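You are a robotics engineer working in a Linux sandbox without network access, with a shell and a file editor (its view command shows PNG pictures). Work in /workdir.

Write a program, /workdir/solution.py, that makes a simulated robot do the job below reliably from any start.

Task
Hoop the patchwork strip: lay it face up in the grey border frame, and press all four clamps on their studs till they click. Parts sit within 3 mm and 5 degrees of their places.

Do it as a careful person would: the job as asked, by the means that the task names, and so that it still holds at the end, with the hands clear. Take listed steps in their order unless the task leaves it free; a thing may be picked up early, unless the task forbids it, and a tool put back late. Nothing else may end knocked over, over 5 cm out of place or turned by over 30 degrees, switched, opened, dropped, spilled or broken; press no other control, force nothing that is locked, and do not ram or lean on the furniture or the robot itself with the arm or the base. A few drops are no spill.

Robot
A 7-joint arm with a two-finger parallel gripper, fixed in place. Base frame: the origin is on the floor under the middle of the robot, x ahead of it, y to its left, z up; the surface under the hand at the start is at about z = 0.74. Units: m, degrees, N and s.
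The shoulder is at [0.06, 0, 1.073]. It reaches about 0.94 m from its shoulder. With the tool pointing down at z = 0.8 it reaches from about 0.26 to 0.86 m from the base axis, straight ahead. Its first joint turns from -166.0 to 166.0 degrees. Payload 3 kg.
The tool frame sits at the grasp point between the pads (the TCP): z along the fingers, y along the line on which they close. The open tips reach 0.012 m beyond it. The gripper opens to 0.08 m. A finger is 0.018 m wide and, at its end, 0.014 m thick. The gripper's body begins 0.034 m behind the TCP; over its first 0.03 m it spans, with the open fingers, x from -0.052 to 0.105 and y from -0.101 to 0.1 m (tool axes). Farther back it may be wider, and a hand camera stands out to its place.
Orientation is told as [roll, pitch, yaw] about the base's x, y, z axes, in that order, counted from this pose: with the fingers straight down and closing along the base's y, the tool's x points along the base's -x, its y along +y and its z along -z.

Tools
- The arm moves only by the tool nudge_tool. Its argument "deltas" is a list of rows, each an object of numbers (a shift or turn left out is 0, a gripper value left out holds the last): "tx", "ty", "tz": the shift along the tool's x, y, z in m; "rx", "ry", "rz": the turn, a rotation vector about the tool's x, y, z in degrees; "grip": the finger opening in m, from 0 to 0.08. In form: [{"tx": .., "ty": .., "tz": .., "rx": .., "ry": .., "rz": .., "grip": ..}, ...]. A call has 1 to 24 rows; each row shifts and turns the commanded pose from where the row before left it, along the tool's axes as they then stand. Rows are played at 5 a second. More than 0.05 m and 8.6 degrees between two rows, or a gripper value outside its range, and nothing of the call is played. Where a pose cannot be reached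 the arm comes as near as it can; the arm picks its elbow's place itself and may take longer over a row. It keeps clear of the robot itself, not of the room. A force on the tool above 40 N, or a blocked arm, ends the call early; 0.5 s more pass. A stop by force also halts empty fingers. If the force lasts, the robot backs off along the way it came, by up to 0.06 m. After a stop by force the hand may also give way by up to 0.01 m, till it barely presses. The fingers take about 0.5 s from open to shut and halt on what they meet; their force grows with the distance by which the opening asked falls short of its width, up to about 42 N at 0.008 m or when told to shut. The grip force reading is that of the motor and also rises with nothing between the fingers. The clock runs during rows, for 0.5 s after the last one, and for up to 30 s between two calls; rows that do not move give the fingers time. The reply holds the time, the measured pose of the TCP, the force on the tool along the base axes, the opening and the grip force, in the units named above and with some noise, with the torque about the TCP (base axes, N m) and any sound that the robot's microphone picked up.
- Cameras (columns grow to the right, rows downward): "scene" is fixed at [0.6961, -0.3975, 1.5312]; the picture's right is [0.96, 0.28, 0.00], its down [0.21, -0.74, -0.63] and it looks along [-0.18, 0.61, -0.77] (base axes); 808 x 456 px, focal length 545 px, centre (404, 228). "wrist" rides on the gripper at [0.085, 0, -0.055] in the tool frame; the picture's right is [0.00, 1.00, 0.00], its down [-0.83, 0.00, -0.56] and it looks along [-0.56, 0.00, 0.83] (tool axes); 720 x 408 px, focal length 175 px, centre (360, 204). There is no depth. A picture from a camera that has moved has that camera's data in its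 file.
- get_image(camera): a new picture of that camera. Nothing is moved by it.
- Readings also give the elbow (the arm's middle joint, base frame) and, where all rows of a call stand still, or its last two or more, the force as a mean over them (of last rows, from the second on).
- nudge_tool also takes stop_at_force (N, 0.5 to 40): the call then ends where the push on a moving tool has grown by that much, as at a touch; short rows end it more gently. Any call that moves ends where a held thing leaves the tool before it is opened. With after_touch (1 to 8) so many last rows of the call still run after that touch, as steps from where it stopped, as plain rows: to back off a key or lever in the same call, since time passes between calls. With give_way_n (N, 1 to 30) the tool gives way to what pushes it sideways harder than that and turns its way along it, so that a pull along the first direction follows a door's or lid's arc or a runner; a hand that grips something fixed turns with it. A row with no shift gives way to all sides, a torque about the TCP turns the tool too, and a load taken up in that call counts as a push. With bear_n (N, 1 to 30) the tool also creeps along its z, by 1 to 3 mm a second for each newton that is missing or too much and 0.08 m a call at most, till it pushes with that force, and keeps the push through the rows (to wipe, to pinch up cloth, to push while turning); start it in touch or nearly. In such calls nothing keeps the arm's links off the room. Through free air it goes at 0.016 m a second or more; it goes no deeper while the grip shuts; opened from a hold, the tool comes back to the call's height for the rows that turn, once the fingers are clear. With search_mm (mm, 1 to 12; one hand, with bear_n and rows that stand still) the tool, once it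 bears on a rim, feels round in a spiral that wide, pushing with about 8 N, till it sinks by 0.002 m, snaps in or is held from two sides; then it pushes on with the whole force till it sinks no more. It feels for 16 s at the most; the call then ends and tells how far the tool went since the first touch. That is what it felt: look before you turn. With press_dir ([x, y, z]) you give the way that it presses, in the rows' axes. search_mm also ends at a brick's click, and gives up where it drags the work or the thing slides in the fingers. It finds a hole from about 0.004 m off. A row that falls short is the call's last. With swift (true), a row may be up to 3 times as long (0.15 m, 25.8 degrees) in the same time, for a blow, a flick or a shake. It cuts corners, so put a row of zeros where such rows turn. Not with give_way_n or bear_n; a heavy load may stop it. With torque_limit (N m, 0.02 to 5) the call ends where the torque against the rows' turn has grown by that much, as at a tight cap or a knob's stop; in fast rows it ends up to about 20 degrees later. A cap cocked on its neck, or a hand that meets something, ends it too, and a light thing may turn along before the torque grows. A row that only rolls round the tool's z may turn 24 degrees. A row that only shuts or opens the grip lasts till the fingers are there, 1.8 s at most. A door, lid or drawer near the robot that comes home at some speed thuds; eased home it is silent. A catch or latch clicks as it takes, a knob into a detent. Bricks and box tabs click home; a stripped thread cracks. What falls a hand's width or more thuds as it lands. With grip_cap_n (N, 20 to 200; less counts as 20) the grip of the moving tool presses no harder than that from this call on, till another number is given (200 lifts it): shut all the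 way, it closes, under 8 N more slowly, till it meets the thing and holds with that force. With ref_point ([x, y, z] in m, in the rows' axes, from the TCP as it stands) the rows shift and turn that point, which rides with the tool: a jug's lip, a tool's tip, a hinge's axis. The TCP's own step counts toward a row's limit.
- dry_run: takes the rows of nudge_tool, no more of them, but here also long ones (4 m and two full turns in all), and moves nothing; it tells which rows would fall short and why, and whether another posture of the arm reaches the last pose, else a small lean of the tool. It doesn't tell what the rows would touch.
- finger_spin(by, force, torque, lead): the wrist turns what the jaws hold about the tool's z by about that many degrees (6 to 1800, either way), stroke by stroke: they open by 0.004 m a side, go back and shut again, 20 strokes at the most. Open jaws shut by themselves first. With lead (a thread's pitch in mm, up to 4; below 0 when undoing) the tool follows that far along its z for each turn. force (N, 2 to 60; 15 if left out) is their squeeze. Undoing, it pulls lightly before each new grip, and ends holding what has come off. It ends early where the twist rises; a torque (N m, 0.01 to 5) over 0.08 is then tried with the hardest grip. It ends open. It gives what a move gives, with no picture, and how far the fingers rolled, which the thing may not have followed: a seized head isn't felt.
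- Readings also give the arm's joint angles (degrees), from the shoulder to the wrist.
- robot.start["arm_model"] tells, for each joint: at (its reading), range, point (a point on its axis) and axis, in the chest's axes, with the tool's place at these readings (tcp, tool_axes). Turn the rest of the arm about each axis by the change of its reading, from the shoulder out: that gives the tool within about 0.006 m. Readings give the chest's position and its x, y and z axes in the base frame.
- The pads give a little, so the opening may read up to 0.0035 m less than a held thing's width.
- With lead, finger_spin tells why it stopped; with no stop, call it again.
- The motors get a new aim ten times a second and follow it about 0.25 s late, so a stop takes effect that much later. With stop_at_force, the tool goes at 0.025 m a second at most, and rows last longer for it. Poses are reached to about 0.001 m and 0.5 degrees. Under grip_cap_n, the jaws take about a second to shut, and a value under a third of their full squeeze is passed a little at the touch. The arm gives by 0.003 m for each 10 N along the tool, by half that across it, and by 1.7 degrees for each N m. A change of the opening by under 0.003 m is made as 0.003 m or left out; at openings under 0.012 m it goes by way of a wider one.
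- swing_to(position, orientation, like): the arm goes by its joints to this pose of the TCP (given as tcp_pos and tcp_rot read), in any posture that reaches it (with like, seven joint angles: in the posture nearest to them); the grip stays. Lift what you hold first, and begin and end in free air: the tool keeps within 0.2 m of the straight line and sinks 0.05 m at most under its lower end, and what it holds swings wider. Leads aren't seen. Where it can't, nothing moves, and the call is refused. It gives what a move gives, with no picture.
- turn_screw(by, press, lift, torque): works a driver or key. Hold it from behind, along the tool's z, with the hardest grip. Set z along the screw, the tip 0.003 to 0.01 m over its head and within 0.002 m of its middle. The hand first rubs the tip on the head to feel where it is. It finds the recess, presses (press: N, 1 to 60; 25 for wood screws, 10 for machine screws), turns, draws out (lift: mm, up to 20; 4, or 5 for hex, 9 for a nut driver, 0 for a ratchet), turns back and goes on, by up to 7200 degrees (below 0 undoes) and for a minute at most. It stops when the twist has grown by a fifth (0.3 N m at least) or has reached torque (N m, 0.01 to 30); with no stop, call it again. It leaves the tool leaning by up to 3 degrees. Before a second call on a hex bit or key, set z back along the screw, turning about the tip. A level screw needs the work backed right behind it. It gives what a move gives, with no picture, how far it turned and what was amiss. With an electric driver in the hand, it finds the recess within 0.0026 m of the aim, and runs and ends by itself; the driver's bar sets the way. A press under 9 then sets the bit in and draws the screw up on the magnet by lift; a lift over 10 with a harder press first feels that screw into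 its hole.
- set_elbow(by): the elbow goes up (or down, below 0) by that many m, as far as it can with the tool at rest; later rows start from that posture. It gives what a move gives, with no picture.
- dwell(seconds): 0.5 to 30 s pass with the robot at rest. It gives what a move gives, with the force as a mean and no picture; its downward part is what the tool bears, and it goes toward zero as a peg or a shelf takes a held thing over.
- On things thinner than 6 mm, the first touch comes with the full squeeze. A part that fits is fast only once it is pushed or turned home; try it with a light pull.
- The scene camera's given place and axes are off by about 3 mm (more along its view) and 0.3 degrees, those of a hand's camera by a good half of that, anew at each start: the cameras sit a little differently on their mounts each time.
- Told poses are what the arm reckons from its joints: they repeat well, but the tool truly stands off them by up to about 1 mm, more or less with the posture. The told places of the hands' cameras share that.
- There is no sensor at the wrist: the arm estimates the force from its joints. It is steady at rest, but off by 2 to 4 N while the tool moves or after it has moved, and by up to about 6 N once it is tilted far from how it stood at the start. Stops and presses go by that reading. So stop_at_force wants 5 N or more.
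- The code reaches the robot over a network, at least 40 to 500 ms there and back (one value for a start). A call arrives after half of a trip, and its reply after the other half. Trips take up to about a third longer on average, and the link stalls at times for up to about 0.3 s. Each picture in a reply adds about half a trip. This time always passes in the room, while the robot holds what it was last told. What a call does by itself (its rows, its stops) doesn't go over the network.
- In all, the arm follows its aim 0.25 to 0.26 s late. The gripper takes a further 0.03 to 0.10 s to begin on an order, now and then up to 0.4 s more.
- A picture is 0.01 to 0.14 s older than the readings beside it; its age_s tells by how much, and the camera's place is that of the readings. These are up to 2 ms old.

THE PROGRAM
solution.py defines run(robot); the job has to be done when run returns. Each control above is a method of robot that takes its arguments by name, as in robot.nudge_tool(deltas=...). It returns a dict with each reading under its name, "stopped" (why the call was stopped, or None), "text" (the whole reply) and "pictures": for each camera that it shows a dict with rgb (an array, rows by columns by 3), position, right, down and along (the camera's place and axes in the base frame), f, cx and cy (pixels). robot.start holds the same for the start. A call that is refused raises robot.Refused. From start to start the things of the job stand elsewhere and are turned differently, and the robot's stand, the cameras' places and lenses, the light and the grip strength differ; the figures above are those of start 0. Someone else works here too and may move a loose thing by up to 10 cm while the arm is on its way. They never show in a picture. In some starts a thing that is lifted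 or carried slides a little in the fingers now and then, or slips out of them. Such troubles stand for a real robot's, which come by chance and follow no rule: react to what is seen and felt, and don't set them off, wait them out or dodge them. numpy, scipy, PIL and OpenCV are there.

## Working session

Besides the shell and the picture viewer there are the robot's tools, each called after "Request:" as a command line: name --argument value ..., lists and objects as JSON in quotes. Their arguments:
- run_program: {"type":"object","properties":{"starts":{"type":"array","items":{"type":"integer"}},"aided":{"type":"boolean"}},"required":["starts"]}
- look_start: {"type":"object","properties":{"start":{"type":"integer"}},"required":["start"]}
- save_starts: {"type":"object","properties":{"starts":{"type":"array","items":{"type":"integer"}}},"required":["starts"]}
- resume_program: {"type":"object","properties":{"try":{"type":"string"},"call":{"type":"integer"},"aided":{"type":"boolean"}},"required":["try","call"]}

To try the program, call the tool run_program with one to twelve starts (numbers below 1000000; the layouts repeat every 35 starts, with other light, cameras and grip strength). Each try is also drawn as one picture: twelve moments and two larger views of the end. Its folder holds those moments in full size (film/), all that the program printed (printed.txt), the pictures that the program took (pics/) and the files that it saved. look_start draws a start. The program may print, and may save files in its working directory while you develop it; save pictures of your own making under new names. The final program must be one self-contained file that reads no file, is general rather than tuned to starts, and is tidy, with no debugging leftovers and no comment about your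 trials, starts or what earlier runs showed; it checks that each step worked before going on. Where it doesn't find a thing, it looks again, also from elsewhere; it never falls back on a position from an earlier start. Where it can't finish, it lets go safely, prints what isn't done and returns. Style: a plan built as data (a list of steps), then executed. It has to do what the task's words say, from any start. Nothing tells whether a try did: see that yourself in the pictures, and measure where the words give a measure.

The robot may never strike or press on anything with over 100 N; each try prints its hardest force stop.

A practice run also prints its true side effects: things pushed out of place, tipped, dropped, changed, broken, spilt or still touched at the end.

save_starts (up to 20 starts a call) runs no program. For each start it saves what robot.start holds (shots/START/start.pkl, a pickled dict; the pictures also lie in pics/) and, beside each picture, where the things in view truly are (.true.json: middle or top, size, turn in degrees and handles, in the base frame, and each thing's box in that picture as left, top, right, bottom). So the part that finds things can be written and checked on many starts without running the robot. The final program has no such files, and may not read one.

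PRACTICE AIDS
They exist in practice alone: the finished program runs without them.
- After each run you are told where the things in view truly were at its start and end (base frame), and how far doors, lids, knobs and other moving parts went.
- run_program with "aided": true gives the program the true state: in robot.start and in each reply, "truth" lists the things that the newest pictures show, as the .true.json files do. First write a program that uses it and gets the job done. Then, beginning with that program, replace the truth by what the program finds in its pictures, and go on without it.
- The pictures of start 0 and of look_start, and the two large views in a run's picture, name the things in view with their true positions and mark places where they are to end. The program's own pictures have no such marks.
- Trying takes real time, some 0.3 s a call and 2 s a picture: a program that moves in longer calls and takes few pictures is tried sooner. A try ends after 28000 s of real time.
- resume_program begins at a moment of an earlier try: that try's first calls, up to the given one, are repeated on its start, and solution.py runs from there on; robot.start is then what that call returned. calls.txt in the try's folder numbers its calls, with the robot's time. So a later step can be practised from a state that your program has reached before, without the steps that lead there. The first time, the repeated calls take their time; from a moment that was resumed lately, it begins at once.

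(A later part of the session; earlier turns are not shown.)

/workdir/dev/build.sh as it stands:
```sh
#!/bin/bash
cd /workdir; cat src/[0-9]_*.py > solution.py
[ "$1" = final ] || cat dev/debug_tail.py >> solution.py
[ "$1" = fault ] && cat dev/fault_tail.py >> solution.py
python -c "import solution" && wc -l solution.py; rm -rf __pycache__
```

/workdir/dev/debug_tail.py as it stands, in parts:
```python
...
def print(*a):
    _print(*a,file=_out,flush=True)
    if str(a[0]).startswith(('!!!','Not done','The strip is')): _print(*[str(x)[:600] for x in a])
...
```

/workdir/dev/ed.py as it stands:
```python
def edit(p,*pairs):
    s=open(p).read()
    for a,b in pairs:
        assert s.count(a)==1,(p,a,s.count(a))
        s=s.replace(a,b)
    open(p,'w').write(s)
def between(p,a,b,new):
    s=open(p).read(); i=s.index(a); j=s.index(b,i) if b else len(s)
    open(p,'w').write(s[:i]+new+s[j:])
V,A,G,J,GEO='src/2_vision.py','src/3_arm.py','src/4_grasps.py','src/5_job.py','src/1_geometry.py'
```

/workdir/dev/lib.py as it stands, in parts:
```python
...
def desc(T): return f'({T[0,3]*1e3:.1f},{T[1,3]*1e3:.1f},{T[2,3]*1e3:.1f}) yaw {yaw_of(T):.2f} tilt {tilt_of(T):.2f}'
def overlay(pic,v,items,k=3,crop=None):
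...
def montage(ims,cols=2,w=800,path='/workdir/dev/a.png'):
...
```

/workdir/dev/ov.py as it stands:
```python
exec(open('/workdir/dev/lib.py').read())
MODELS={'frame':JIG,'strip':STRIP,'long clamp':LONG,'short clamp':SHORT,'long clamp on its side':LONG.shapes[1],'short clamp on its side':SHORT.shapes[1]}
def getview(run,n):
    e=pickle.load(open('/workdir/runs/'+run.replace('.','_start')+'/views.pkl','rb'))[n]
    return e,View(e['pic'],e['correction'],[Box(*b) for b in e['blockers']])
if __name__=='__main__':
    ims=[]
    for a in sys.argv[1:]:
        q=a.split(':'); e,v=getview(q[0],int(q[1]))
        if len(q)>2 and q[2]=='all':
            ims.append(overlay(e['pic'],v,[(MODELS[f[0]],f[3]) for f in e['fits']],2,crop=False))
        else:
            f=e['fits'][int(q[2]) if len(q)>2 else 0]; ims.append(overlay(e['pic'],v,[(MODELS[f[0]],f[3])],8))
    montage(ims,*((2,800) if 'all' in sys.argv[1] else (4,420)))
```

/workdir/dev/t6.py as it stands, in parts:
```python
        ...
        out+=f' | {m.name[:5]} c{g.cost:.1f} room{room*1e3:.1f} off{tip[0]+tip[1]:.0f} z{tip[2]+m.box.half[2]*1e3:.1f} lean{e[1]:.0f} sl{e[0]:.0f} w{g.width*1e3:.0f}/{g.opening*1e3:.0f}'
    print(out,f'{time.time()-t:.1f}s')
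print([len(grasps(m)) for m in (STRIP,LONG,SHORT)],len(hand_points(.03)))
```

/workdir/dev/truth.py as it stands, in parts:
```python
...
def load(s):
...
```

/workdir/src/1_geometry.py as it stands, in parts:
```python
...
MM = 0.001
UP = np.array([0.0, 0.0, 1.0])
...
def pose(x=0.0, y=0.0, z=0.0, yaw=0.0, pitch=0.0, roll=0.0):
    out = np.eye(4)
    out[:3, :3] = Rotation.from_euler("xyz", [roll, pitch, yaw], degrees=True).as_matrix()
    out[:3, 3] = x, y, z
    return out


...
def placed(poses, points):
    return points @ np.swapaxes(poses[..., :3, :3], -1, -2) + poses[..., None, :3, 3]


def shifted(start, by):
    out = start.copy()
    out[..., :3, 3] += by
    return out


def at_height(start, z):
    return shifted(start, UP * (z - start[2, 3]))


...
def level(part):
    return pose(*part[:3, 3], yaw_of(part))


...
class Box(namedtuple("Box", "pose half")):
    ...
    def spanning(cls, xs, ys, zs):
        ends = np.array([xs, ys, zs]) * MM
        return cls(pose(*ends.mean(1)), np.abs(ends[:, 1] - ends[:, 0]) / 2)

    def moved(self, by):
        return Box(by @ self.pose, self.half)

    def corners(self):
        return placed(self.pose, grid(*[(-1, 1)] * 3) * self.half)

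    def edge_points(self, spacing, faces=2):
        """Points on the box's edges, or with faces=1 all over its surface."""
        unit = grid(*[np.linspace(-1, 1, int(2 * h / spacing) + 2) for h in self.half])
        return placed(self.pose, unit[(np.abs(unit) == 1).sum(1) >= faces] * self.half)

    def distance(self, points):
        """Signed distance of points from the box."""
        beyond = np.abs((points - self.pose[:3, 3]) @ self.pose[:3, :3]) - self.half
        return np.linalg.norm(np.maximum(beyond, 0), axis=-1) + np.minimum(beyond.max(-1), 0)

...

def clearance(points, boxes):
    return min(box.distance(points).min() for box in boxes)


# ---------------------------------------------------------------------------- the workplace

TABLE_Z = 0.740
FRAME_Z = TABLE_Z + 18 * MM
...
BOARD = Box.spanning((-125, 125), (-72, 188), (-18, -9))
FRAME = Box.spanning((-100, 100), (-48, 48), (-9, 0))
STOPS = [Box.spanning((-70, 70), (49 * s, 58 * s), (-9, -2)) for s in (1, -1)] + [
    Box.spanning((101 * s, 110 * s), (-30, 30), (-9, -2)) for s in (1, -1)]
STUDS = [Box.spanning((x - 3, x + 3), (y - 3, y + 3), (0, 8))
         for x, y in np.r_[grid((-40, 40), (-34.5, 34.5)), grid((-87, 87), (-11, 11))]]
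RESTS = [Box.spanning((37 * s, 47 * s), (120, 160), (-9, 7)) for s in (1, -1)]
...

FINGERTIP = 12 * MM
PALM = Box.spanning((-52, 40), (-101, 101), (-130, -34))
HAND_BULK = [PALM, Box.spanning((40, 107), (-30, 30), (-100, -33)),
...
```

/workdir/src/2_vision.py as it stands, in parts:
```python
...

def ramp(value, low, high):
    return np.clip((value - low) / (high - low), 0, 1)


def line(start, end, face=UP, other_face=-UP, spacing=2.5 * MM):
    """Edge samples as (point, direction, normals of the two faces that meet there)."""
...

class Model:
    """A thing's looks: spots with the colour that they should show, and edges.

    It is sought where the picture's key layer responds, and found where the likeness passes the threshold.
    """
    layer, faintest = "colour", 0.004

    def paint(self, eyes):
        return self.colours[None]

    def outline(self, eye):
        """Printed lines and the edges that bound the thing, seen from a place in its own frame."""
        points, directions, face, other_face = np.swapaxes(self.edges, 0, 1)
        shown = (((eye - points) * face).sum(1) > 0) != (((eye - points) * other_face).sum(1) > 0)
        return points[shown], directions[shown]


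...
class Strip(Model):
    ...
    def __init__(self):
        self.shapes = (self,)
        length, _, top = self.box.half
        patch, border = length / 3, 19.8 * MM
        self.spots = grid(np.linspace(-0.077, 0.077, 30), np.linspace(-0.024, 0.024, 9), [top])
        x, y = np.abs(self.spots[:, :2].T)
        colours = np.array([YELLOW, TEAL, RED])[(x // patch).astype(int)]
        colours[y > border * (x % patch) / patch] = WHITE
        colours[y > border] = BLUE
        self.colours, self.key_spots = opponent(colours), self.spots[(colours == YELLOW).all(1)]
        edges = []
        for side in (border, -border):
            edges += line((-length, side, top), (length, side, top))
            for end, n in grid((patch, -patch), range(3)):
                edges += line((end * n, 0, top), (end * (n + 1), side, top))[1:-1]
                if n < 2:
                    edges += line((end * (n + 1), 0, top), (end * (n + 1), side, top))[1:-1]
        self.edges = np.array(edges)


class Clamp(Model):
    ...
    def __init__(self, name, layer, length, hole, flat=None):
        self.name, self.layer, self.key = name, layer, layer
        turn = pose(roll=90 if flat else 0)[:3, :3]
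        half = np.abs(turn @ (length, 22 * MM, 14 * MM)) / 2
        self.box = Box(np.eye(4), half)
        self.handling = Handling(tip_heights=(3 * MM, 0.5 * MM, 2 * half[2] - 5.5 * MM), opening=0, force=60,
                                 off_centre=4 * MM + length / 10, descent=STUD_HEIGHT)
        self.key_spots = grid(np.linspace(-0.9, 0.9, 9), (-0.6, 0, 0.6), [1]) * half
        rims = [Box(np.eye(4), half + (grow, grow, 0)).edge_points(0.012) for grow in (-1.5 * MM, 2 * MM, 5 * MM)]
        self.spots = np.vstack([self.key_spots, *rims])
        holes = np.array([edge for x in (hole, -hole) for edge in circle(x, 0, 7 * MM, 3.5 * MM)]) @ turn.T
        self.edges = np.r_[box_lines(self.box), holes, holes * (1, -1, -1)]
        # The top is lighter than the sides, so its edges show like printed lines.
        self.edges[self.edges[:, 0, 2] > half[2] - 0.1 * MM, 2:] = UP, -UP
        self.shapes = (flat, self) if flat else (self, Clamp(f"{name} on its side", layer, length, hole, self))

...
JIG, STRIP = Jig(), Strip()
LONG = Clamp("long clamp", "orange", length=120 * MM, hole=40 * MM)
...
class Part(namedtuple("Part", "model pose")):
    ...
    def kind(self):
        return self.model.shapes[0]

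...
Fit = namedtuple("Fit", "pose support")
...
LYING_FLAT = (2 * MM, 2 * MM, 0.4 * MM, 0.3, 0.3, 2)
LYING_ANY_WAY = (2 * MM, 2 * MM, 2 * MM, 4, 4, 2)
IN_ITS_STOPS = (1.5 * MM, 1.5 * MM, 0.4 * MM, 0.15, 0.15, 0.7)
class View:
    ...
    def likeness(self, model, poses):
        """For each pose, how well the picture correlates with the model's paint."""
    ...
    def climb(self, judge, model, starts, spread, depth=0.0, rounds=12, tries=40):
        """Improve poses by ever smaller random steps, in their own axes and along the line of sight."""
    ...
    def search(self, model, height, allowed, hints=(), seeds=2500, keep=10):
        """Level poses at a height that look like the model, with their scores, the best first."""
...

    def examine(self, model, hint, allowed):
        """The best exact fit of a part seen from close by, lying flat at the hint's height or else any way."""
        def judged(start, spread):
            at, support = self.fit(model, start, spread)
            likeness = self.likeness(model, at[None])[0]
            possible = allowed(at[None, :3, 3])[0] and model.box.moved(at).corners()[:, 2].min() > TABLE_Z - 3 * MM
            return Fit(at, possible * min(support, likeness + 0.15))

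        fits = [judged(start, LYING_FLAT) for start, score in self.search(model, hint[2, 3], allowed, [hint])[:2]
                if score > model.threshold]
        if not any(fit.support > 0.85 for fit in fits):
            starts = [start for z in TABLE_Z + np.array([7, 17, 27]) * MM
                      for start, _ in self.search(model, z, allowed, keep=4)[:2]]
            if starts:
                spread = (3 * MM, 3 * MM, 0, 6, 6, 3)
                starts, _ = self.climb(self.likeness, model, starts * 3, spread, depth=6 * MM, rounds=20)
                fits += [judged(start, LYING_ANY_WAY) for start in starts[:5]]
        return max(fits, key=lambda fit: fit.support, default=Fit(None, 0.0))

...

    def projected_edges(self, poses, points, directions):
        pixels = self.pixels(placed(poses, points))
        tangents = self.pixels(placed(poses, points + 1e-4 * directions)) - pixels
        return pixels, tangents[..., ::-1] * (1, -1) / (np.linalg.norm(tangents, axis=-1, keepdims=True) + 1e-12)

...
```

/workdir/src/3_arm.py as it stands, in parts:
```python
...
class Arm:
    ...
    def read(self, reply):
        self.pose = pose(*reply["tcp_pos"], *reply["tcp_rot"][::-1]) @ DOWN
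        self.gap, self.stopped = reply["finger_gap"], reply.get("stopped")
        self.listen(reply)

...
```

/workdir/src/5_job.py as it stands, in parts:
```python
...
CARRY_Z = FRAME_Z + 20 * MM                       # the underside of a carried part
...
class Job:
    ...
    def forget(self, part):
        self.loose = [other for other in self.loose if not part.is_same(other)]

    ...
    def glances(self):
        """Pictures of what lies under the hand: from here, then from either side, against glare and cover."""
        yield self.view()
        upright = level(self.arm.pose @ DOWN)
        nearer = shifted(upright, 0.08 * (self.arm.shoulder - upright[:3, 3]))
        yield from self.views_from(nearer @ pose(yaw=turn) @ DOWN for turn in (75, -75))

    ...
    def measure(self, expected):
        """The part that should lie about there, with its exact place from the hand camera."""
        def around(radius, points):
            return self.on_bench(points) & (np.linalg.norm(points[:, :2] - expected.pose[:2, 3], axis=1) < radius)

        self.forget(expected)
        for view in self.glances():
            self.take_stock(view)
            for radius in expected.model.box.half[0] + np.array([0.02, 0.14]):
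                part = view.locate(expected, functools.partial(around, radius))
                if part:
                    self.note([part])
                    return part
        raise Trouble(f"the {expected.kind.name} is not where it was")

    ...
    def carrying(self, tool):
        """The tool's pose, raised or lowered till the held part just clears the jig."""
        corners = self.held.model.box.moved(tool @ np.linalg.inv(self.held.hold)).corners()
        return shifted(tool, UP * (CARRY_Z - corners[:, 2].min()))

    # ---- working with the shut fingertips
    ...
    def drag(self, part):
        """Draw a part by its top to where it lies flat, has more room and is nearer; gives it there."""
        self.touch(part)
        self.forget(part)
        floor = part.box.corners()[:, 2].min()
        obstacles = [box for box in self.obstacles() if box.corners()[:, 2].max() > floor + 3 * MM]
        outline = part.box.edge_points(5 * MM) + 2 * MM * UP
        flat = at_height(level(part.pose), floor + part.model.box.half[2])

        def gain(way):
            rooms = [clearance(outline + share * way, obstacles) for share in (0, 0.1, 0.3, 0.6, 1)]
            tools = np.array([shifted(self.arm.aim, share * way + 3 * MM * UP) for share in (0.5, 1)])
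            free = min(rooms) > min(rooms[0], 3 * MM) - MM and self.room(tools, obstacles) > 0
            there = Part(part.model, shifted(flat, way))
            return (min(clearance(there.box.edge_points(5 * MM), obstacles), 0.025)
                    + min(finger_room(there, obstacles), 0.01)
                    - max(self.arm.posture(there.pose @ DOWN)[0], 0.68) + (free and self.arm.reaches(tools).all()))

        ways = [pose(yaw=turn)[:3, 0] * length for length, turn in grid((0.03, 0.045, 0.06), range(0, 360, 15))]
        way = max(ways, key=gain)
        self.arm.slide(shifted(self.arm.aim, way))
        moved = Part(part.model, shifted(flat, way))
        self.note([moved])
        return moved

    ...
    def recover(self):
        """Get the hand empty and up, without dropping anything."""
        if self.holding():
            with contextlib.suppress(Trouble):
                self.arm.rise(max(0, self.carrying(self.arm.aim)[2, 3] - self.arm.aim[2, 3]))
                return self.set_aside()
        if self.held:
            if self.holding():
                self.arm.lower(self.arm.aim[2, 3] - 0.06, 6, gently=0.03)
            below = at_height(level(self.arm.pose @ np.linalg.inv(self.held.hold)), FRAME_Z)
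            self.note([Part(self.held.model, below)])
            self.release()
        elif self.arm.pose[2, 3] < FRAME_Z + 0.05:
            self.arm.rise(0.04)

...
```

```bash
cd /workdir; cat > dev/t9.py <<'EOF'
exec(open('/workdir/dev/ov.py').read().split("if __name__")[0])
ims=[]
for n in (19,20,22,23,25,26,29,32):
    e,v=getview('015.62',n); f=max(e['fits'],key=lambda f:f[4]); T=f[3]; m=LONG.shapes[1]
    ok=lambda p: np.linalg.norm(p[:,:2]-T[:2,3],axis=1)<0.08
    r=v.examine(m,at_height(level(T),0.76),ok); print(n,desc(r.pose),round(r.support,2),np.round(Rotation.from_matrix(r.pose[:3,:3]).as_euler('xyz',degrees=True)), v.eye)
    ims.append(overlay(e['pic'],v,[(m,r.pose)],6))
montage(ims,4,420)
EOF
python dev/t9.py; sed -n '572,640p' runs/015_start62/log.txt | grep -v search | cut -c1-190
```

```text
19 (603.8,240.5,764.4) yaw -67.60 tilt 4.64 0.9 [  5.   1. -68.] [0.613 0.169 0.88 ]
20 (602.8,238.5,768.5) yaw -67.89 tilt 2.43 0.8 [ -2.   2. -68.] [0.624 0.237 0.9  ]
22 (597.9,240.4,760.4) yaw -67.41 tilt 9.71 0.97 [-10.  -1. -67.] [0.623 0.27  0.907]
23 (588.6,237.3,754.0) yaw 112.24 tilt 26.32 0.97 [ 26.  -0. 112.] [0.647 0.296 0.892]
25 (598.9,238.9,763.3) yaw 112.76 tilt 9.38 0.92 [  9.   1. 113.] [0.654 0.173 0.864]
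26 (593.8,228.0,754.1) yaw -68.48 tilt 24.16 0.96 [-24.   2. -68.] [0.661 0.243 0.885]
29 (589.6,236.3,751.9) yaw -68.52 tilt 23.26 0.98 [-23.   2. -69.] [0.639 0.302 0.891]
32 (603.8,238.8,769.9) yaw -67.52 tilt 5.67 1.0 [  5.   2. -68.] [0.593 0.25  0.905]
!!!!! 319.1 INJECTED drop of short clamp at (2.0,2.0,36.8) y5.3 t0.0
press on the left short clamp: INJECTED drop of short clamp at (2.0,2.0,36.8) y5.3 t0.0
320.2 recover/release/grip n2 [200] [0.6153, 0.1844, 0.7948] [0.0, 0.0, 95.2] e[-0.5, -0.3, 0.1]/0.4 F[2.7, 0.8, -0.4] g0.0506/0.0 
322.4 release/rise/move/follow n7  [0.6153, 0.1846, 0.8401] [0.0, 0.0, 95.2] e[-0.5, -0.1, 0.4]/0.4 F[-0.1, 2.7, -0.4] g0.0506/0.0 
   grasp c3.7 room4.3 off0 z8.5 lean0 sl0 w22/34 stretch 0.506
326.0 approach/travel/move/follow n14  [0.6142, 0.1856, 0.8264] [0.0, 0.1, -174.7] e[-0.5, 0.0, -0.1]/0.3 F[1.4, -0.9, 1.2] g0.0506/0.0 
327.3 clamp/approach/grip n2 [200] [0.6142, 0.1856, 0.8264] [0.0, 0.1, -174.8] e[-0.5, 0.0, -0.1]/0.2 F[1.3, -1.0, 1.1] g0.0346/0.0 
   pic37 approach/measure/examine/judged short clamp (605.3,179.9,758.5) y177.9 t0.3 sup 0.86 moved [-1.4, -0.7, 0.5, 0.0, -0.3, 0.2]
   pic37 approach/measure/examine/judged short clamp (605.7,180.0,758.8) y-1.8 t0.2 sup 0.84 moved [-8.1, 0.0, 0.8, 0.0, 0.2, -1.8]
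   grasp c3.7 room4.8 off0 z8.5 lean0 sl0 w22/34 stretch 0.496
329.6 approach/travel/move/follow n3  [0.6051, 0.18, 0.8272] [-0.2, -0.3, 178.4] e[-0.2, 0.1, 0.2]/0.5 F[0.9, -0.3, -0.3] g0.0346/0.0 
332.3 bring/pick/lower/follow n22 [8] [0.6051, 0.1796, 0.7923] [-0.3, -0.3, 178.0] e[-0.2, -0.3, 20.3]/0.3 F[-0.4, -1.2, 0.2] g0.0346/0.3 TOUCH10
!!!!! 332.3 the fingers met something on the way to the short clamp
press on the left short clamp: the fingers met something on the way to the short clamp
334.4 recover/rise/move/follow n7  [0.6051, 0.1795, 0.8319] [-0.2, -0.3, 178.0] e[-0.2, -0.4, -0.4]/0.2 F[0.9, -0.5, -0.6] g0.0346/0.0 
   grasp c3.7 room4.8 off0 z8.5 lean0 sl0 w22/34 stretch 0.496
335.8 approach/travel/move/follow n3  [0.6053, 0.1794, 0.8268] [-0.2, -0.3, 178.0] e[-0.0, -0.5, -0.2]/0.2 F[1.0, -0.8, 1.0] g0.0346/0.0 
   pic38 approach/measure/examine/judged short clamp (606.8,180.9,759.1) y179.4 t0.5 sup 0.96 moved [-1.4, -0.7, 0.6, -0.0, -0.3, -0.7]
   pic38 approach/measure/examine/judged short clamp (607.1,180.9,759.3) y179.4 t0.2 sup 0.86 moved [7.1, -1.0, 0.8, -0.0, -0.2, -0.8]
   grasp c3.7 room5.3 off0 z8.5 lean0 sl0 w22/34 stretch 0.498
338.1 approach/travel/move/follow n3  [0.6062, 0.1809, 0.827] [-0.2, -0.3, 179.3] e[-0.7, -0.0, -0.6]/0.3 F[0.9, -0.7, 0.7] g0.0346/0.0 
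340.8 bring/pick/lower/follow n22 [8] [0.6057, 0.1808, 0.7921] [-0.3, -0.3, 179.4] e[-1.2, -0.1, 19.5]/0.4 F[1.5, -0.6, 2.3] g0.0346/0.1 TOUCH10
!!!!! 340.8 the fingers met something on the way to the short clamp
press on the left short clamp: the fingers met something on the way to the short clamp
342.9 recover/rise/move/follow n7  [0.6056, 0.1809, 0.8323] [-0.2, -0.3, 179.3] e[-1.3, -0.0, 0.2]/0.3 F[0.5, 1.2, 0.5] g0.0346/0.2 
344.3 recover/rise/move/follow n3  [0.6067, 0.1804, 0.832] [-0.2, -0.3, 179.3] e[-0.2, -0.5, -0.1]/0.3 F[0.3, 1.0, 0.3] g0.0346/0.1 
   grasp c3.7 room5.3 off0 z8.5 lean0 sl0 w22/34 stretch 0.498
345.7 approach/travel/move/follow n3  [0.6067, 0.1806, 0.828] [-0.2, -0.3, 179.3] e[-0.2, -0.3, 0.4]/0.3 F[0.5, 0.6, 1.9] g0.0346/0.0 
   pic39 approach/measure/examine/judged short clamp (607.1,181.0,759.6) y179.4 t0.8 sup 0.93 moved [-1.3, -1.0, 0.5, 0.0, -0.3, -3.2]
   grasp c3.7 room5.8 off0 z8.5 lean0 sl0 w22/34 stretch 0.500
347.9 approach/travel/move/follow n3  [0.6068, 0.1814, 0.8282] [-0.1, -0.8, 179.4] e[-0.5, 0.4, 0.1]/0.1 F[0.9, 0.2, 2.1] g0.0346/0.2 
350.8 bring/pick/lower/follow n22 [8] [0.6081, 0.1811, 0.7921] [-0.2, -0.8, 179.4] e[0.8, 0.1, 19.0]/0.2 F[0.5, 0.2, 1.0] g0.0346/0.1 TOUCH11
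!!!!! 350.8 the fingers met something on the way to the short clamp
press on the left short clamp: the fingers met something on the way to the short clamp
352.9 recover/rise/move/follow n7  [0.608, 0.1808, 0.8324] [-0.1, -0.8, 179.4] e[0.7, -0.2, 0.3]/0.1 F[-0.1, 0.6, -1.3] g0.0346/0.1 
   grasp c3.7 room5.8 off0 z8.5 lean0 sl0 w22/34 stretch 0.500
354.3 approach/travel/move/follow n3  [0.6078, 0.1809, 0.8282] [-0.1, -0.8, 179.4] e[0.5, -0.1, 0.1]/0.1 F[1.3, 1.0, 0.4] g0.0346/0.1 
   pic40 approach/measure/examine/judged short clamp (607.0,180.8,760.1) y178.3 t1.0 sup 0.91 moved [-0.6, -0.1, 0.5, 0.0, -0.2, 3.6]
   grasp c3.7 room6.0 off0 z8.5 lean0 sl0 w22/34 stretch 0.500
356.4 approach/travel/move/follow n3  [0.6078, 0.1809, 0.8282] [-0.1, -0.8, 178.5] e[0.6, 0.1, -0.4]/0.3 F[1.4, 0.8, 0.2] g0.0346/0.0 
359.2 bring/pick/lower/follow n22 [8] [0.6083, 0.1805, 0.7923] [-0.2, -0.8, 178.5] e[1.1, -0.3, 18.7]/0.4 F[1.6, 0.3, 0.8] g0.0346/0.1 TOUCH10
!!!!! 359.2 the fingers met something on the way to the short clamp
press on the left short clamp: the fingers met something on the way to the short clamp
361.4 recover/rise/move/follow n7  [0.6073, 0.1804, 0.8324] [-0.1, -0.8, 178.5] e[0.1, -0.4, 0.1]/0.3 F[1.3, 0.9, -1.6] g0.0346/0.1 
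   grasp c3.7 room6.0 off0 z8.5 lean0 sl0 w22/34 stretch 0.500
362.8 approach/travel/move/follow n3  [0.6078, 0.1802, 0.8281] [-0.1, -0.8, 178.5] e[0.6, -0.6, -0.5]/0.3 F[1.0, 0.4, 0.0] g0.0346/0.1 
   pic41 approach/measure/examine/judged short clamp (607.8,181.2,760.6) y179.3 t0.2 sup 0.96 moved [-1.1, -1.2, 0.5, -0.0, -0.2, -2.0]
   grasp c3.7 room6.0 off0 z8.5 lean0 sl0 w22/34 stretch 0.498
365.0 approach/travel/move/follow n3  [0.6084, 0.181, 0.8289] [0.2, -0.4, 179.5] e[0.5, -0.2, -0.2]/0.3 F[1.7, 0.8, 0.3] g0.0346/0.0 
368.0 bring/pick/lower/follow n22 [8] [0.6092, 0.1811, 0.7923] [0.1, -0.3, 179.5] e[1.3, -0.1, 18.2]/0.2 F[0.0, 0.3, -0.3] g0.0346/0.0 TOUCH11
!!!!! 368.0 the fingers met something on the way to the short clamp
press on the left short clamp: the fingers met something on the way to the short clamp
370.1 recover/rise/move/follow n7  [0.6084, 0.181, 0.8321] [0.2, -0.4, 179.5] e[0.5, -0.2, -0.2]/0.3 F[-0.2, 1.8, 0.5] g0.0346/0.0 
===== press on the right short clamp
```

View /workdir/dev/a.png

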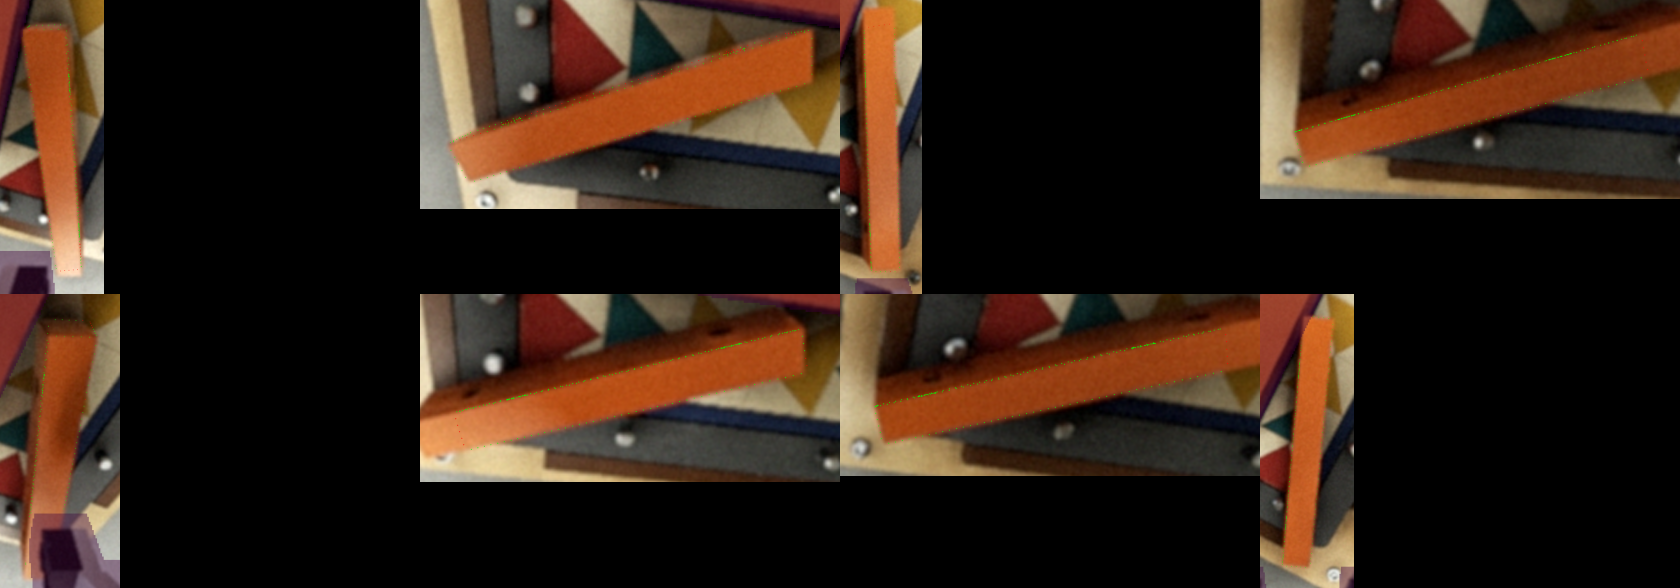

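```bash
cd /workdir; cat > /tmp/e3.py <<'EOF'
exec(open('dev/ed.py').read())
edit(GEO,("""def clearance(points, boxes):
    return min(box.distance(points).min() for box in boxes)
""",'''def clearance(points, boxes):
    return min(box.distance(points).min() for box in boxes)


def ramp(value, low, high):
    return np.clip((value - low) / (high - low), 0, 1)
'''),
("""    def edge_points(self""","""    def top(self):
        return self.corners()[:, 2].max()

    def bottom(self):
        return self.corners()[:, 2].min()

    def edge_points(self"""),
("""STOPS = [Box""","""RECESS = Box.spanning((-81, 81), (-28, 28), (-9, -3))
STOPS = [Box"""),
("""FINGERTIP = 12 * MM
""",'''
class Ground:
    """A map of the heights that loose parts can lie on; each box replaces what was there before it."""
    size = 3000

    def __init__(self, boxes):
        self.heights = np.full((self.size, self.size), TABLE_Z, np.float32)
        for box in boxes:
            cv2.fillConvexPoly(self.heights, cv2.convexHull(self.cells(box.corners())), box.top())

    def cells(self, points):
        return np.clip(np.round(points[..., :2] / MM) + self.size / 2, 0, self.size - 1).astype(np.int32)

    def doubt(self, model, poses):
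        """How much it speaks against poses that the part would be sunk into something, or float."""
        points = placed(poses, model.underside)
        x, y = np.moveaxis(self.cells(points), -1, 0)
        sunk = (self.heights[y, x] - points[..., 2]).max(-1)
        return 0.4 * ramp(sunk, 1.5 * MM, 8 * MM) + 0.15 * ramp(-sunk, 1.5 * MM, 6 * MM)


FINGERTIP = 12 * MM
'''))
edit(V,("""def ramp(value, low, high):
    return np.clip((value - low) / (high - low), 0, 1)


""",""),
("""        self.shapes = (self,)
""","""        self.shapes, self.underside = (self,), underside(self.box)
"""),
("""        self.shapes = (flat, self)""","""        self.underside = underside(self.box)
        if not flat:
            self.underside = self.underside[np.hypot(np.abs(self.underside[:, 0]) - hole, self.underside[:, 1]) > 6 * MM]
        self.shapes = (flat, self)"""),
("""class Model:
""","""def underside(box):
    points = Box(box.pose, box.half - (2 * MM, 2 * MM, 0)).edge_points(5 * MM, faces=1)
    return points[points[:, 2] == points[:, 2].min()]


class Model:
"""))
between(V,"    def examine(self","    def projected_edges",'''    def examine(self, model, hint, allowed, ground):
        """The best exact fit of a part seen from close by, lying flat at the hint's height or else any way."""
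        def likely(model, poses):
            return self.likeness(model, poses) - ground.doubt(model, poses)

        def judged(start, spread):
            at, support = self.fit(model, start, spread)
            support = min(support, self.likeness(model, at[None])[0] + 0.15) - ground.doubt(model, at)
            return Fit(at, allowed(at[None, :3, 3])[0] * support)

        fits = [judged(start, LYING_FLAT) for start, score in self.search(model, hint[2, 3], allowed, [hint])[:2]
                if score > model.threshold]
        if not any(fit.support > 0.85 for fit in fits):
            starts = [start for z in TABLE_Z + model.box.half[2] + np.array([0, 9, 18, 26]) * MM
                      for start, _ in self.search(model, z, allowed, keep=4)[:2]]
            if starts:
                starts, _ = self.climb(likely, model, starts * 3, (3 * MM, 3 * MM, 0, 6, 6, 3), 6 * MM, rounds=20)
                fits += [judged(start, LYING_ANY_WAY) for start in starts[:5]]
        return max(fits, key=lambda fit: fit.support, default=Fit(None, 0.0))

    def locate(self, expected, allowed, ground):
        """The part that is expected about there, in the shape that fits best; or None."""
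        found, needed = None, 0.68
        for model in sorted(expected.model.shapes, key=lambda shape: shape is not expected.model):
            if needed < 0.9:
                hint = shifted(level(expected.pose), UP * (model.box.half - expected.model.box.half))
                fit = self.examine(model, hint, allowed, ground)
                if fit.support > needed:
                    found, needed = Part(model, fit.pose), fit.support
        return found

''')
edit(J,("""        self.forget(expected)
        for view in self.glances():""","""        self.forget(expected)
        ground = Ground([box.moved(self.jig) for box in [BOARD, *STOPS, FRAME, RECESS, *STUDS, *RESTS]]
                        + [part.box for part in self.fitted])
        for view in self.glances():"""),("functools.partial(around, radius))","functools.partial(around, radius), ground)"),
("""        corners = self.held.model.box.moved(tool @ np.linalg.inv(self.held.hold)).corners()
        return shifted(tool, UP * (CARRY_Z - corners[:, 2].min()))
""","""        box = self.held.model.box.moved(tool @ np.linalg.inv(self.held.hold))
        return shifted(tool, UP * (CARRY_Z - box.bottom()))
"""),("""        floor = part.box.corners()[:, 2].min()
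        obstacles = [box for box in self.obstacles() if box.corners()[:, 2].max() > floor + 3 * MM]
""","""        floor = part.box.bottom()
        obstacles = [box for box in self.obstacles() if box.top() > floor + 3 * MM]
"""),("""            below = at_height(level(self.arm.pose @ np.linalg.inv(self.held.hold)), FRAME_Z)
""","""            below = at_height(level(self.arm.pose @ np.linalg.inv(self.held.hold)), FRAME_Z)
"""))
EOF
python /tmp/e3.py; dev/build.sh
cat > dev/t8.py <<'EOF'
# both shapes on stored 'measure' views
exec(open('/workdir/dev/ov.py').read().split("if __name__")[0])
from multiprocessing import Pool
def job(a):
    run,n=a; e,v=getview(run,n)
    L=pickle.load(open('/workdir/runs/'+run.replace('.','_start')+'/views.pkl','rb'))
    jig=[f[1] for x in L for f in x['fits'] if f[0]=='frame' and f[2]==IN_ITS_STOPS]
    if not jig: jig=[f[3] for x in L for f in x['fits'] if f[0]=='frame']
    jig=at_height(level(jig[-1]),FRAME_Z)
    fs=[f for f in e['fits'] if f[0]!='frame']
    if not fs: return None
    f=max(fs,key=lambda f:f[4]); kind=MODELS[f[0]].shapes[0]; T=f[3]; H=fs[0][1]
    fitted=[] if kind is STRIP else [STRIP.box.moved(jig@pose(z=-.0015))]+[Box(*b) for b in e['blockers'][7:]]
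    g=Ground([b.moved(jig) for b in [BOARD,*STOPS,FRAME,RECESS,*STUDS,*RESTS]]+fitted)
    ok=lambda p: np.linalg.norm(p[:,:2]-T[:2,3],axis=1)<kind.box.half[0]+0.02
    t=time.time()
    r=[v.examine(m,at_height(level(T),H[2,3]+m.box.half[2]-kind.box.half[2]),ok,g) for m in kind.shapes]
    return [x.support for x in r],f'{run}:{n} {kind.name} old {desc(T)} {f[4]:.2f} | '+' | '.join('-' if x.pose is None else f'{x.support:.2f} {desc(x.pose)}' for x in r)+f' {time.time()-t:.1f}s'
if __name__=='__main__':
    todo=[]
    for pre in sys.argv[1:]:
        for d in sorted(glob.glob('/workdir/runs/'+pre+'*')):
            L=pickle.load(open(d+'/views.pkl','rb'))
            todo+=[(d.split('/')[-1].replace('_start','.'),i) for i,e in enumerate(L) if 'measure' in e['who'] and 'held' not in e['who']]
    for r in Pool(2).imap(job,todo):
        if r and (r[0][0]<0.9 or max(r[0][1:],default=0)>0.8 or len(todo)<40): print(r[1])
    print(len(todo))
EOF
export OMP_NUM_THREADS=1; time python dev/t8.py 015_start62 | cut -c1-200
```

```text
1365 solution.py
015.62:4 strip old (753.1,185.9,766.7) yaw 89.94 tilt 0.05 1.00 | 1.00 (753.0,185.9,766.7) yaw 89.94 tilt 0.05 0.4s
015.62:6 strip old (624.0,185.6,763.0) yaw 89.93 tilt 13.01 1.00 | 1.00 (624.0,185.6,763.1) yaw 89.93 tilt 13.06 2.2s
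015.62:7 strip old (613.0,182.2,761.8) yaw 90.08 tilt 0.88 0.95 | 0.89 (613.0,182.1,761.8) yaw 90.08 tilt 0.88 0.3s
015.62:8 strip old (614.4,183.8,759.8) yaw 90.47 tilt 0.96 0.99 | 0.95 (614.4,184.0,759.7) yaw 90.48 tilt 0.47 0.3s
015.62:11 long clamp old (445.7,52.4,746.7) yaw -47.17 tilt 0.30 0.99 | 0.99 (445.7,52.4,746.7) yaw 132.83 tilt 0.30 | 0.49 (453.1,59.3,756.3) yaw -47.02 tilt 22.99 2.5s
015.62:12 long clamp old (445.5,52.9,746.6) yaw -47.22 tilt 0.34 1.00 | 1.00 (445.5,52.9,746.7) yaw -47.22 tilt 0.17 | 0.59 (452.0,42.6,769.8) yaw -45.17 tilt 19.59 1.9s
015.62:14 long clamp old (646.7,185.8,766.2) yaw 89.43 tilt 2.14 0.98 | 0.96 (646.7,185.8,766.0) yaw 89.43 tilt 1.86 | 0.40 (648.7,177.9,788.8) yaw -92.62 tilt 20.32 4.3s
015.62:17 long clamp old (614.8,382.2,746.8) yaw 176.62 tilt 0.07 0.99 | 0.99 (614.8,382.2,746.8) yaw 176.62 tilt 0.07 | 0.76 (623.8,378.8,769.6) yaw -1.98 tilt 19.70 2.0s
015.62:19 long clamp old (609.0,245.9,720.6) yaw 112.42 tilt 3.82 0.65 | 0.32 (607.3,219.5,769.0) yaw -68.47 tilt 38.16 | 0.60 (615.9,205.6,774.5) yaw -69.55 tilt 9.43 3.7s
015.62:20 long clamp old (592.9,245.1,723.1) yaw 112.50 tilt 3.99 0.70 | 0.52 (606.6,240.4,771.8) yaw -67.35 tilt 40.95 | 0.83 (602.4,238.1,768.6) yaw 112.05 tilt 5.62 4.1s
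015.62:21 long clamp old (625.8,266.1,746.5) yaw 104.38 tilt 10.05 0.64 | 0.58 (584.4,264.8,777.9) yaw 120.46 tilt 17.25 | 0.80 (603.6,239.8,769.0) yaw 111.88 tilt 2.64 3.9s
015.62:22 long clamp old (582.5,267.5,735.1) yaw -68.33 tilt 8.74 0.73 | 0.63 (596.6,262.7,769.9) yaw 111.78 tilt 24.16 | 1.00 (599.8,237.8,768.6) yaw 112.40 tilt 16.15 4.3s
015.62:23 long clamp old (588.4,239.1,746.3) yaw -68.43 tilt 17.01 0.63 | 0.57 (605.0,238.5,772.2) yaw 114.04 tilt 26.35 | 0.89 (602.3,238.8,768.7) yaw 112.32 tilt 1.72 3.5s
015.62:24 long clamp old (626.9,254.5,740.6) yaw -69.84 tilt 9.84 0.76 | 0.81 (602.2,239.5,771.0) yaw 115.67 tilt 19.94 | 0.90 (602.9,239.3,769.4) yaw -67.58 tilt 2.26 3.5s
015.62:25 long clamp old (593.9,243.5,745.2) yaw 112.11 tilt 7.83 0.80 | 0.24 (598.4,242.0,753.7) yaw -67.23 tilt 5.90 | 0.81 (602.4,239.2,769.1) yaw -67.98 tilt 0.91 3.9s
015.62:26 long clamp old (583.1,206.7,714.9) yaw -67.32 tilt 0.58 0.70 | 0.58 (603.7,237.6,766.9) yaw -66.83 tilt 8.64 | 0.88 (602.6,238.7,768.6) yaw 112.15 tilt 1.40 4.4s
015.62:27 long clamp old (620.7,266.0,746.0) yaw -67.19 tilt 9.33 0.87 | 0.72 (596.1,240.4,776.7) yaw 115.55 tilt 19.14 | 0.85 (602.9,239.9,769.0) yaw 111.79 tilt 2.12 4.0s
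015.62:28 long clamp old (604.3,216.3,734.7) yaw -67.05 tilt 7.89 0.74 | 0.60 (616.7,216.3,775.0) yaw 114.08 tilt 39.38 | 0.87 (614.1,220.8,785.1) yaw 112.19 tilt 7.25 4.7s
015.62:29 long clamp old (603.2,238.4,777.9) yaw -72.08 tilt 59.87 0.82 | 0.55 (604.0,239.3,770.2) yaw 113.85 tilt 27.20 | 0.88 (602.4,238.7,768.0) yaw -67.46 tilt 1.33 3.7s
015.62:30 long clamp old (626.2,253.7,743.5) yaw 111.58 tilt 9.98 0.75 | 0.77 (601.6,239.2,771.4) yaw 116.16 tilt 19.69 | 0.91 (602.6,239.2,769.5) yaw 112.62 tilt 2.26 3.2s
015.62:31 long clamp old (594.3,243.2,747.4) yaw -68.01 tilt 8.40 0.80 | 0.17 (602.5,240.7,762.7) yaw 113.16 tilt 16.57 | 0.84 (602.3,239.3,768.5) yaw -67.81 tilt 0.80 4.3s
015.62:32 long clamp old (615.9,213.0,716.1) yaw -67.34 tilt 11.84 0.65 | 0.62 (606.1,240.6,772.0) yaw 112.37 tilt 1.96 | 1.00 (603.8,238.7,770.0) yaw 112.50 tilt 5.74 3.7s
015.62:33 long clamp old (593.4,240.7,740.7) yaw 112.22 tilt 18.33 0.76 | 0.53 (606.7,241.0,772.6) yaw 112.77 tilt 24.30 | 0.82 (603.0,238.9,769.1) yaw 112.24 tilt 0.77 4.2s
015.62:34 long clamp old (627.3,256.4,748.0) yaw -60.41 tilt 10.60 0.78 | 0.66 (597.4,235.6,775.0) yaw -58.94 tilt 19.73 | 0.82 (603.3,239.6,769.1) yaw 110.68 tilt 2.81 3.5s
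015.62:35 short clamp old (617.8,29.9,746.8) yaw 13.63 tilt 0.06 0.90 | 0.90 (617.8,29.9,746.8) yaw 13.63 tilt 0.05 | 0.57 (617.6,29.2,748.3) yaw -164.76 tilt 25.70 1.0s
015.62:37 short clamp old (605.3,179.9,758.5) yaw 177.95 tilt 0.27 0.86 | 1.00 (611.2,180.4,765.8) yaw -0.98 tilt 1.83 | 0.79 (617.0,184.2,767.4) yaw 178.03 tilt 1.61 2.1s
015.62:38 short clamp old (606.8,180.9,759.1) yaw 179.36 tilt 0.52 0.96 | 0.99 (611.1,180.3,765.2) yaw -0.51 tilt 3.22 | 0.80 (628.1,177.2,782.5) yaw 0.48 tilt 14.21 2.0s
015.62:39 short clamp old (607.1,181.0,759.6) yaw 179.35 tilt 0.78 0.93 | 0.99 (611.1,181.3,765.1) yaw 178.99 tilt 3.84 | 0.68 (631.7,182.7,783.5) yaw -3.37 tilt 7.61 2.1s
015.62:40 short clamp old (607.0,180.8,760.1) yaw 178.29 tilt 1.01 0.91 | 1.00 (611.1,181.0,765.5) yaw 178.99 tilt 3.54 | 0.78 (632.8,177.5,784.5) yaw -0.54 tilt 5.49 2.1s
015.62:41 short clamp old (607.8,181.2,760.6) yaw 179.28 tilt 0.23 0.96 | 1.00 (611.3,181.5,765.2) yaw 179.00 tilt 4.57 | 0.79 (632.2,177.7,782.9) yaw -0.32 tilt 4.13 2.2s
015.62:42 short clamp old (608.0,181.0,761.0) yaw 178.67 tilt 0.23 0.97 | 0.99 (611.4,181.3,765.5) yaw -0.83 tilt 3.12 | 0.76 (631.1,183.0,785.6) yaw 177.01 tilt 15.74 2.0s
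015.62:43 short clamp old (608.3,181.2,761.7) yaw 179.82 tilt 0.18 1.00 | 0.87 (608.2,181.2,761.7) yaw -0.20 tilt 0.18 | 0.80 (632.7,178.1,784.6) yaw 0.65 tilt 8.06 1.2s
015.62:44 short clamp old (608.9,181.2,762.1) yaw 179.00 tilt 0.19 1.00 | 0.91 (608.9,181.2,762.1) yaw 178.96 tilt 0.19 | 0.76 (631.3,178.4,785.1) yaw -179.20 tilt 15.44 1.1s
015.62:45 short clamp old (609.2,181.1,762.4) yaw 179.57 tilt 0.32 1.00 | 0.93 (609.3,181.1,762.4) yaw 179.50 tilt 0.14 | 0.78 (631.6,183.0,785.1) yaw 176.97 tilt 15.96 1.2s
015.62:46 short clamp old (609.3,181.1,762.6) yaw 179.13 tilt 0.16 0.99 | 0.95 (609.6,181.1,762.9) yaw 179.45 tilt 0.12 | 0.78 (626.2,183.6,781.5) yaw 176.75 tilt 20.85 1.2s
015.62:47 short clamp old (609.1,181.1,762.8) yaw 178.86 tilt 0.06 0.98 | 0.93 (609.1,181.1,762.8) yaw -1.15 tilt 0.06 | 0.71 (631.7,178.0,785.7) yaw 0.75 tilt 15.52 1.2s
36
real	0m50.204s
user	1m32.206s
sys	0m5.717s
```

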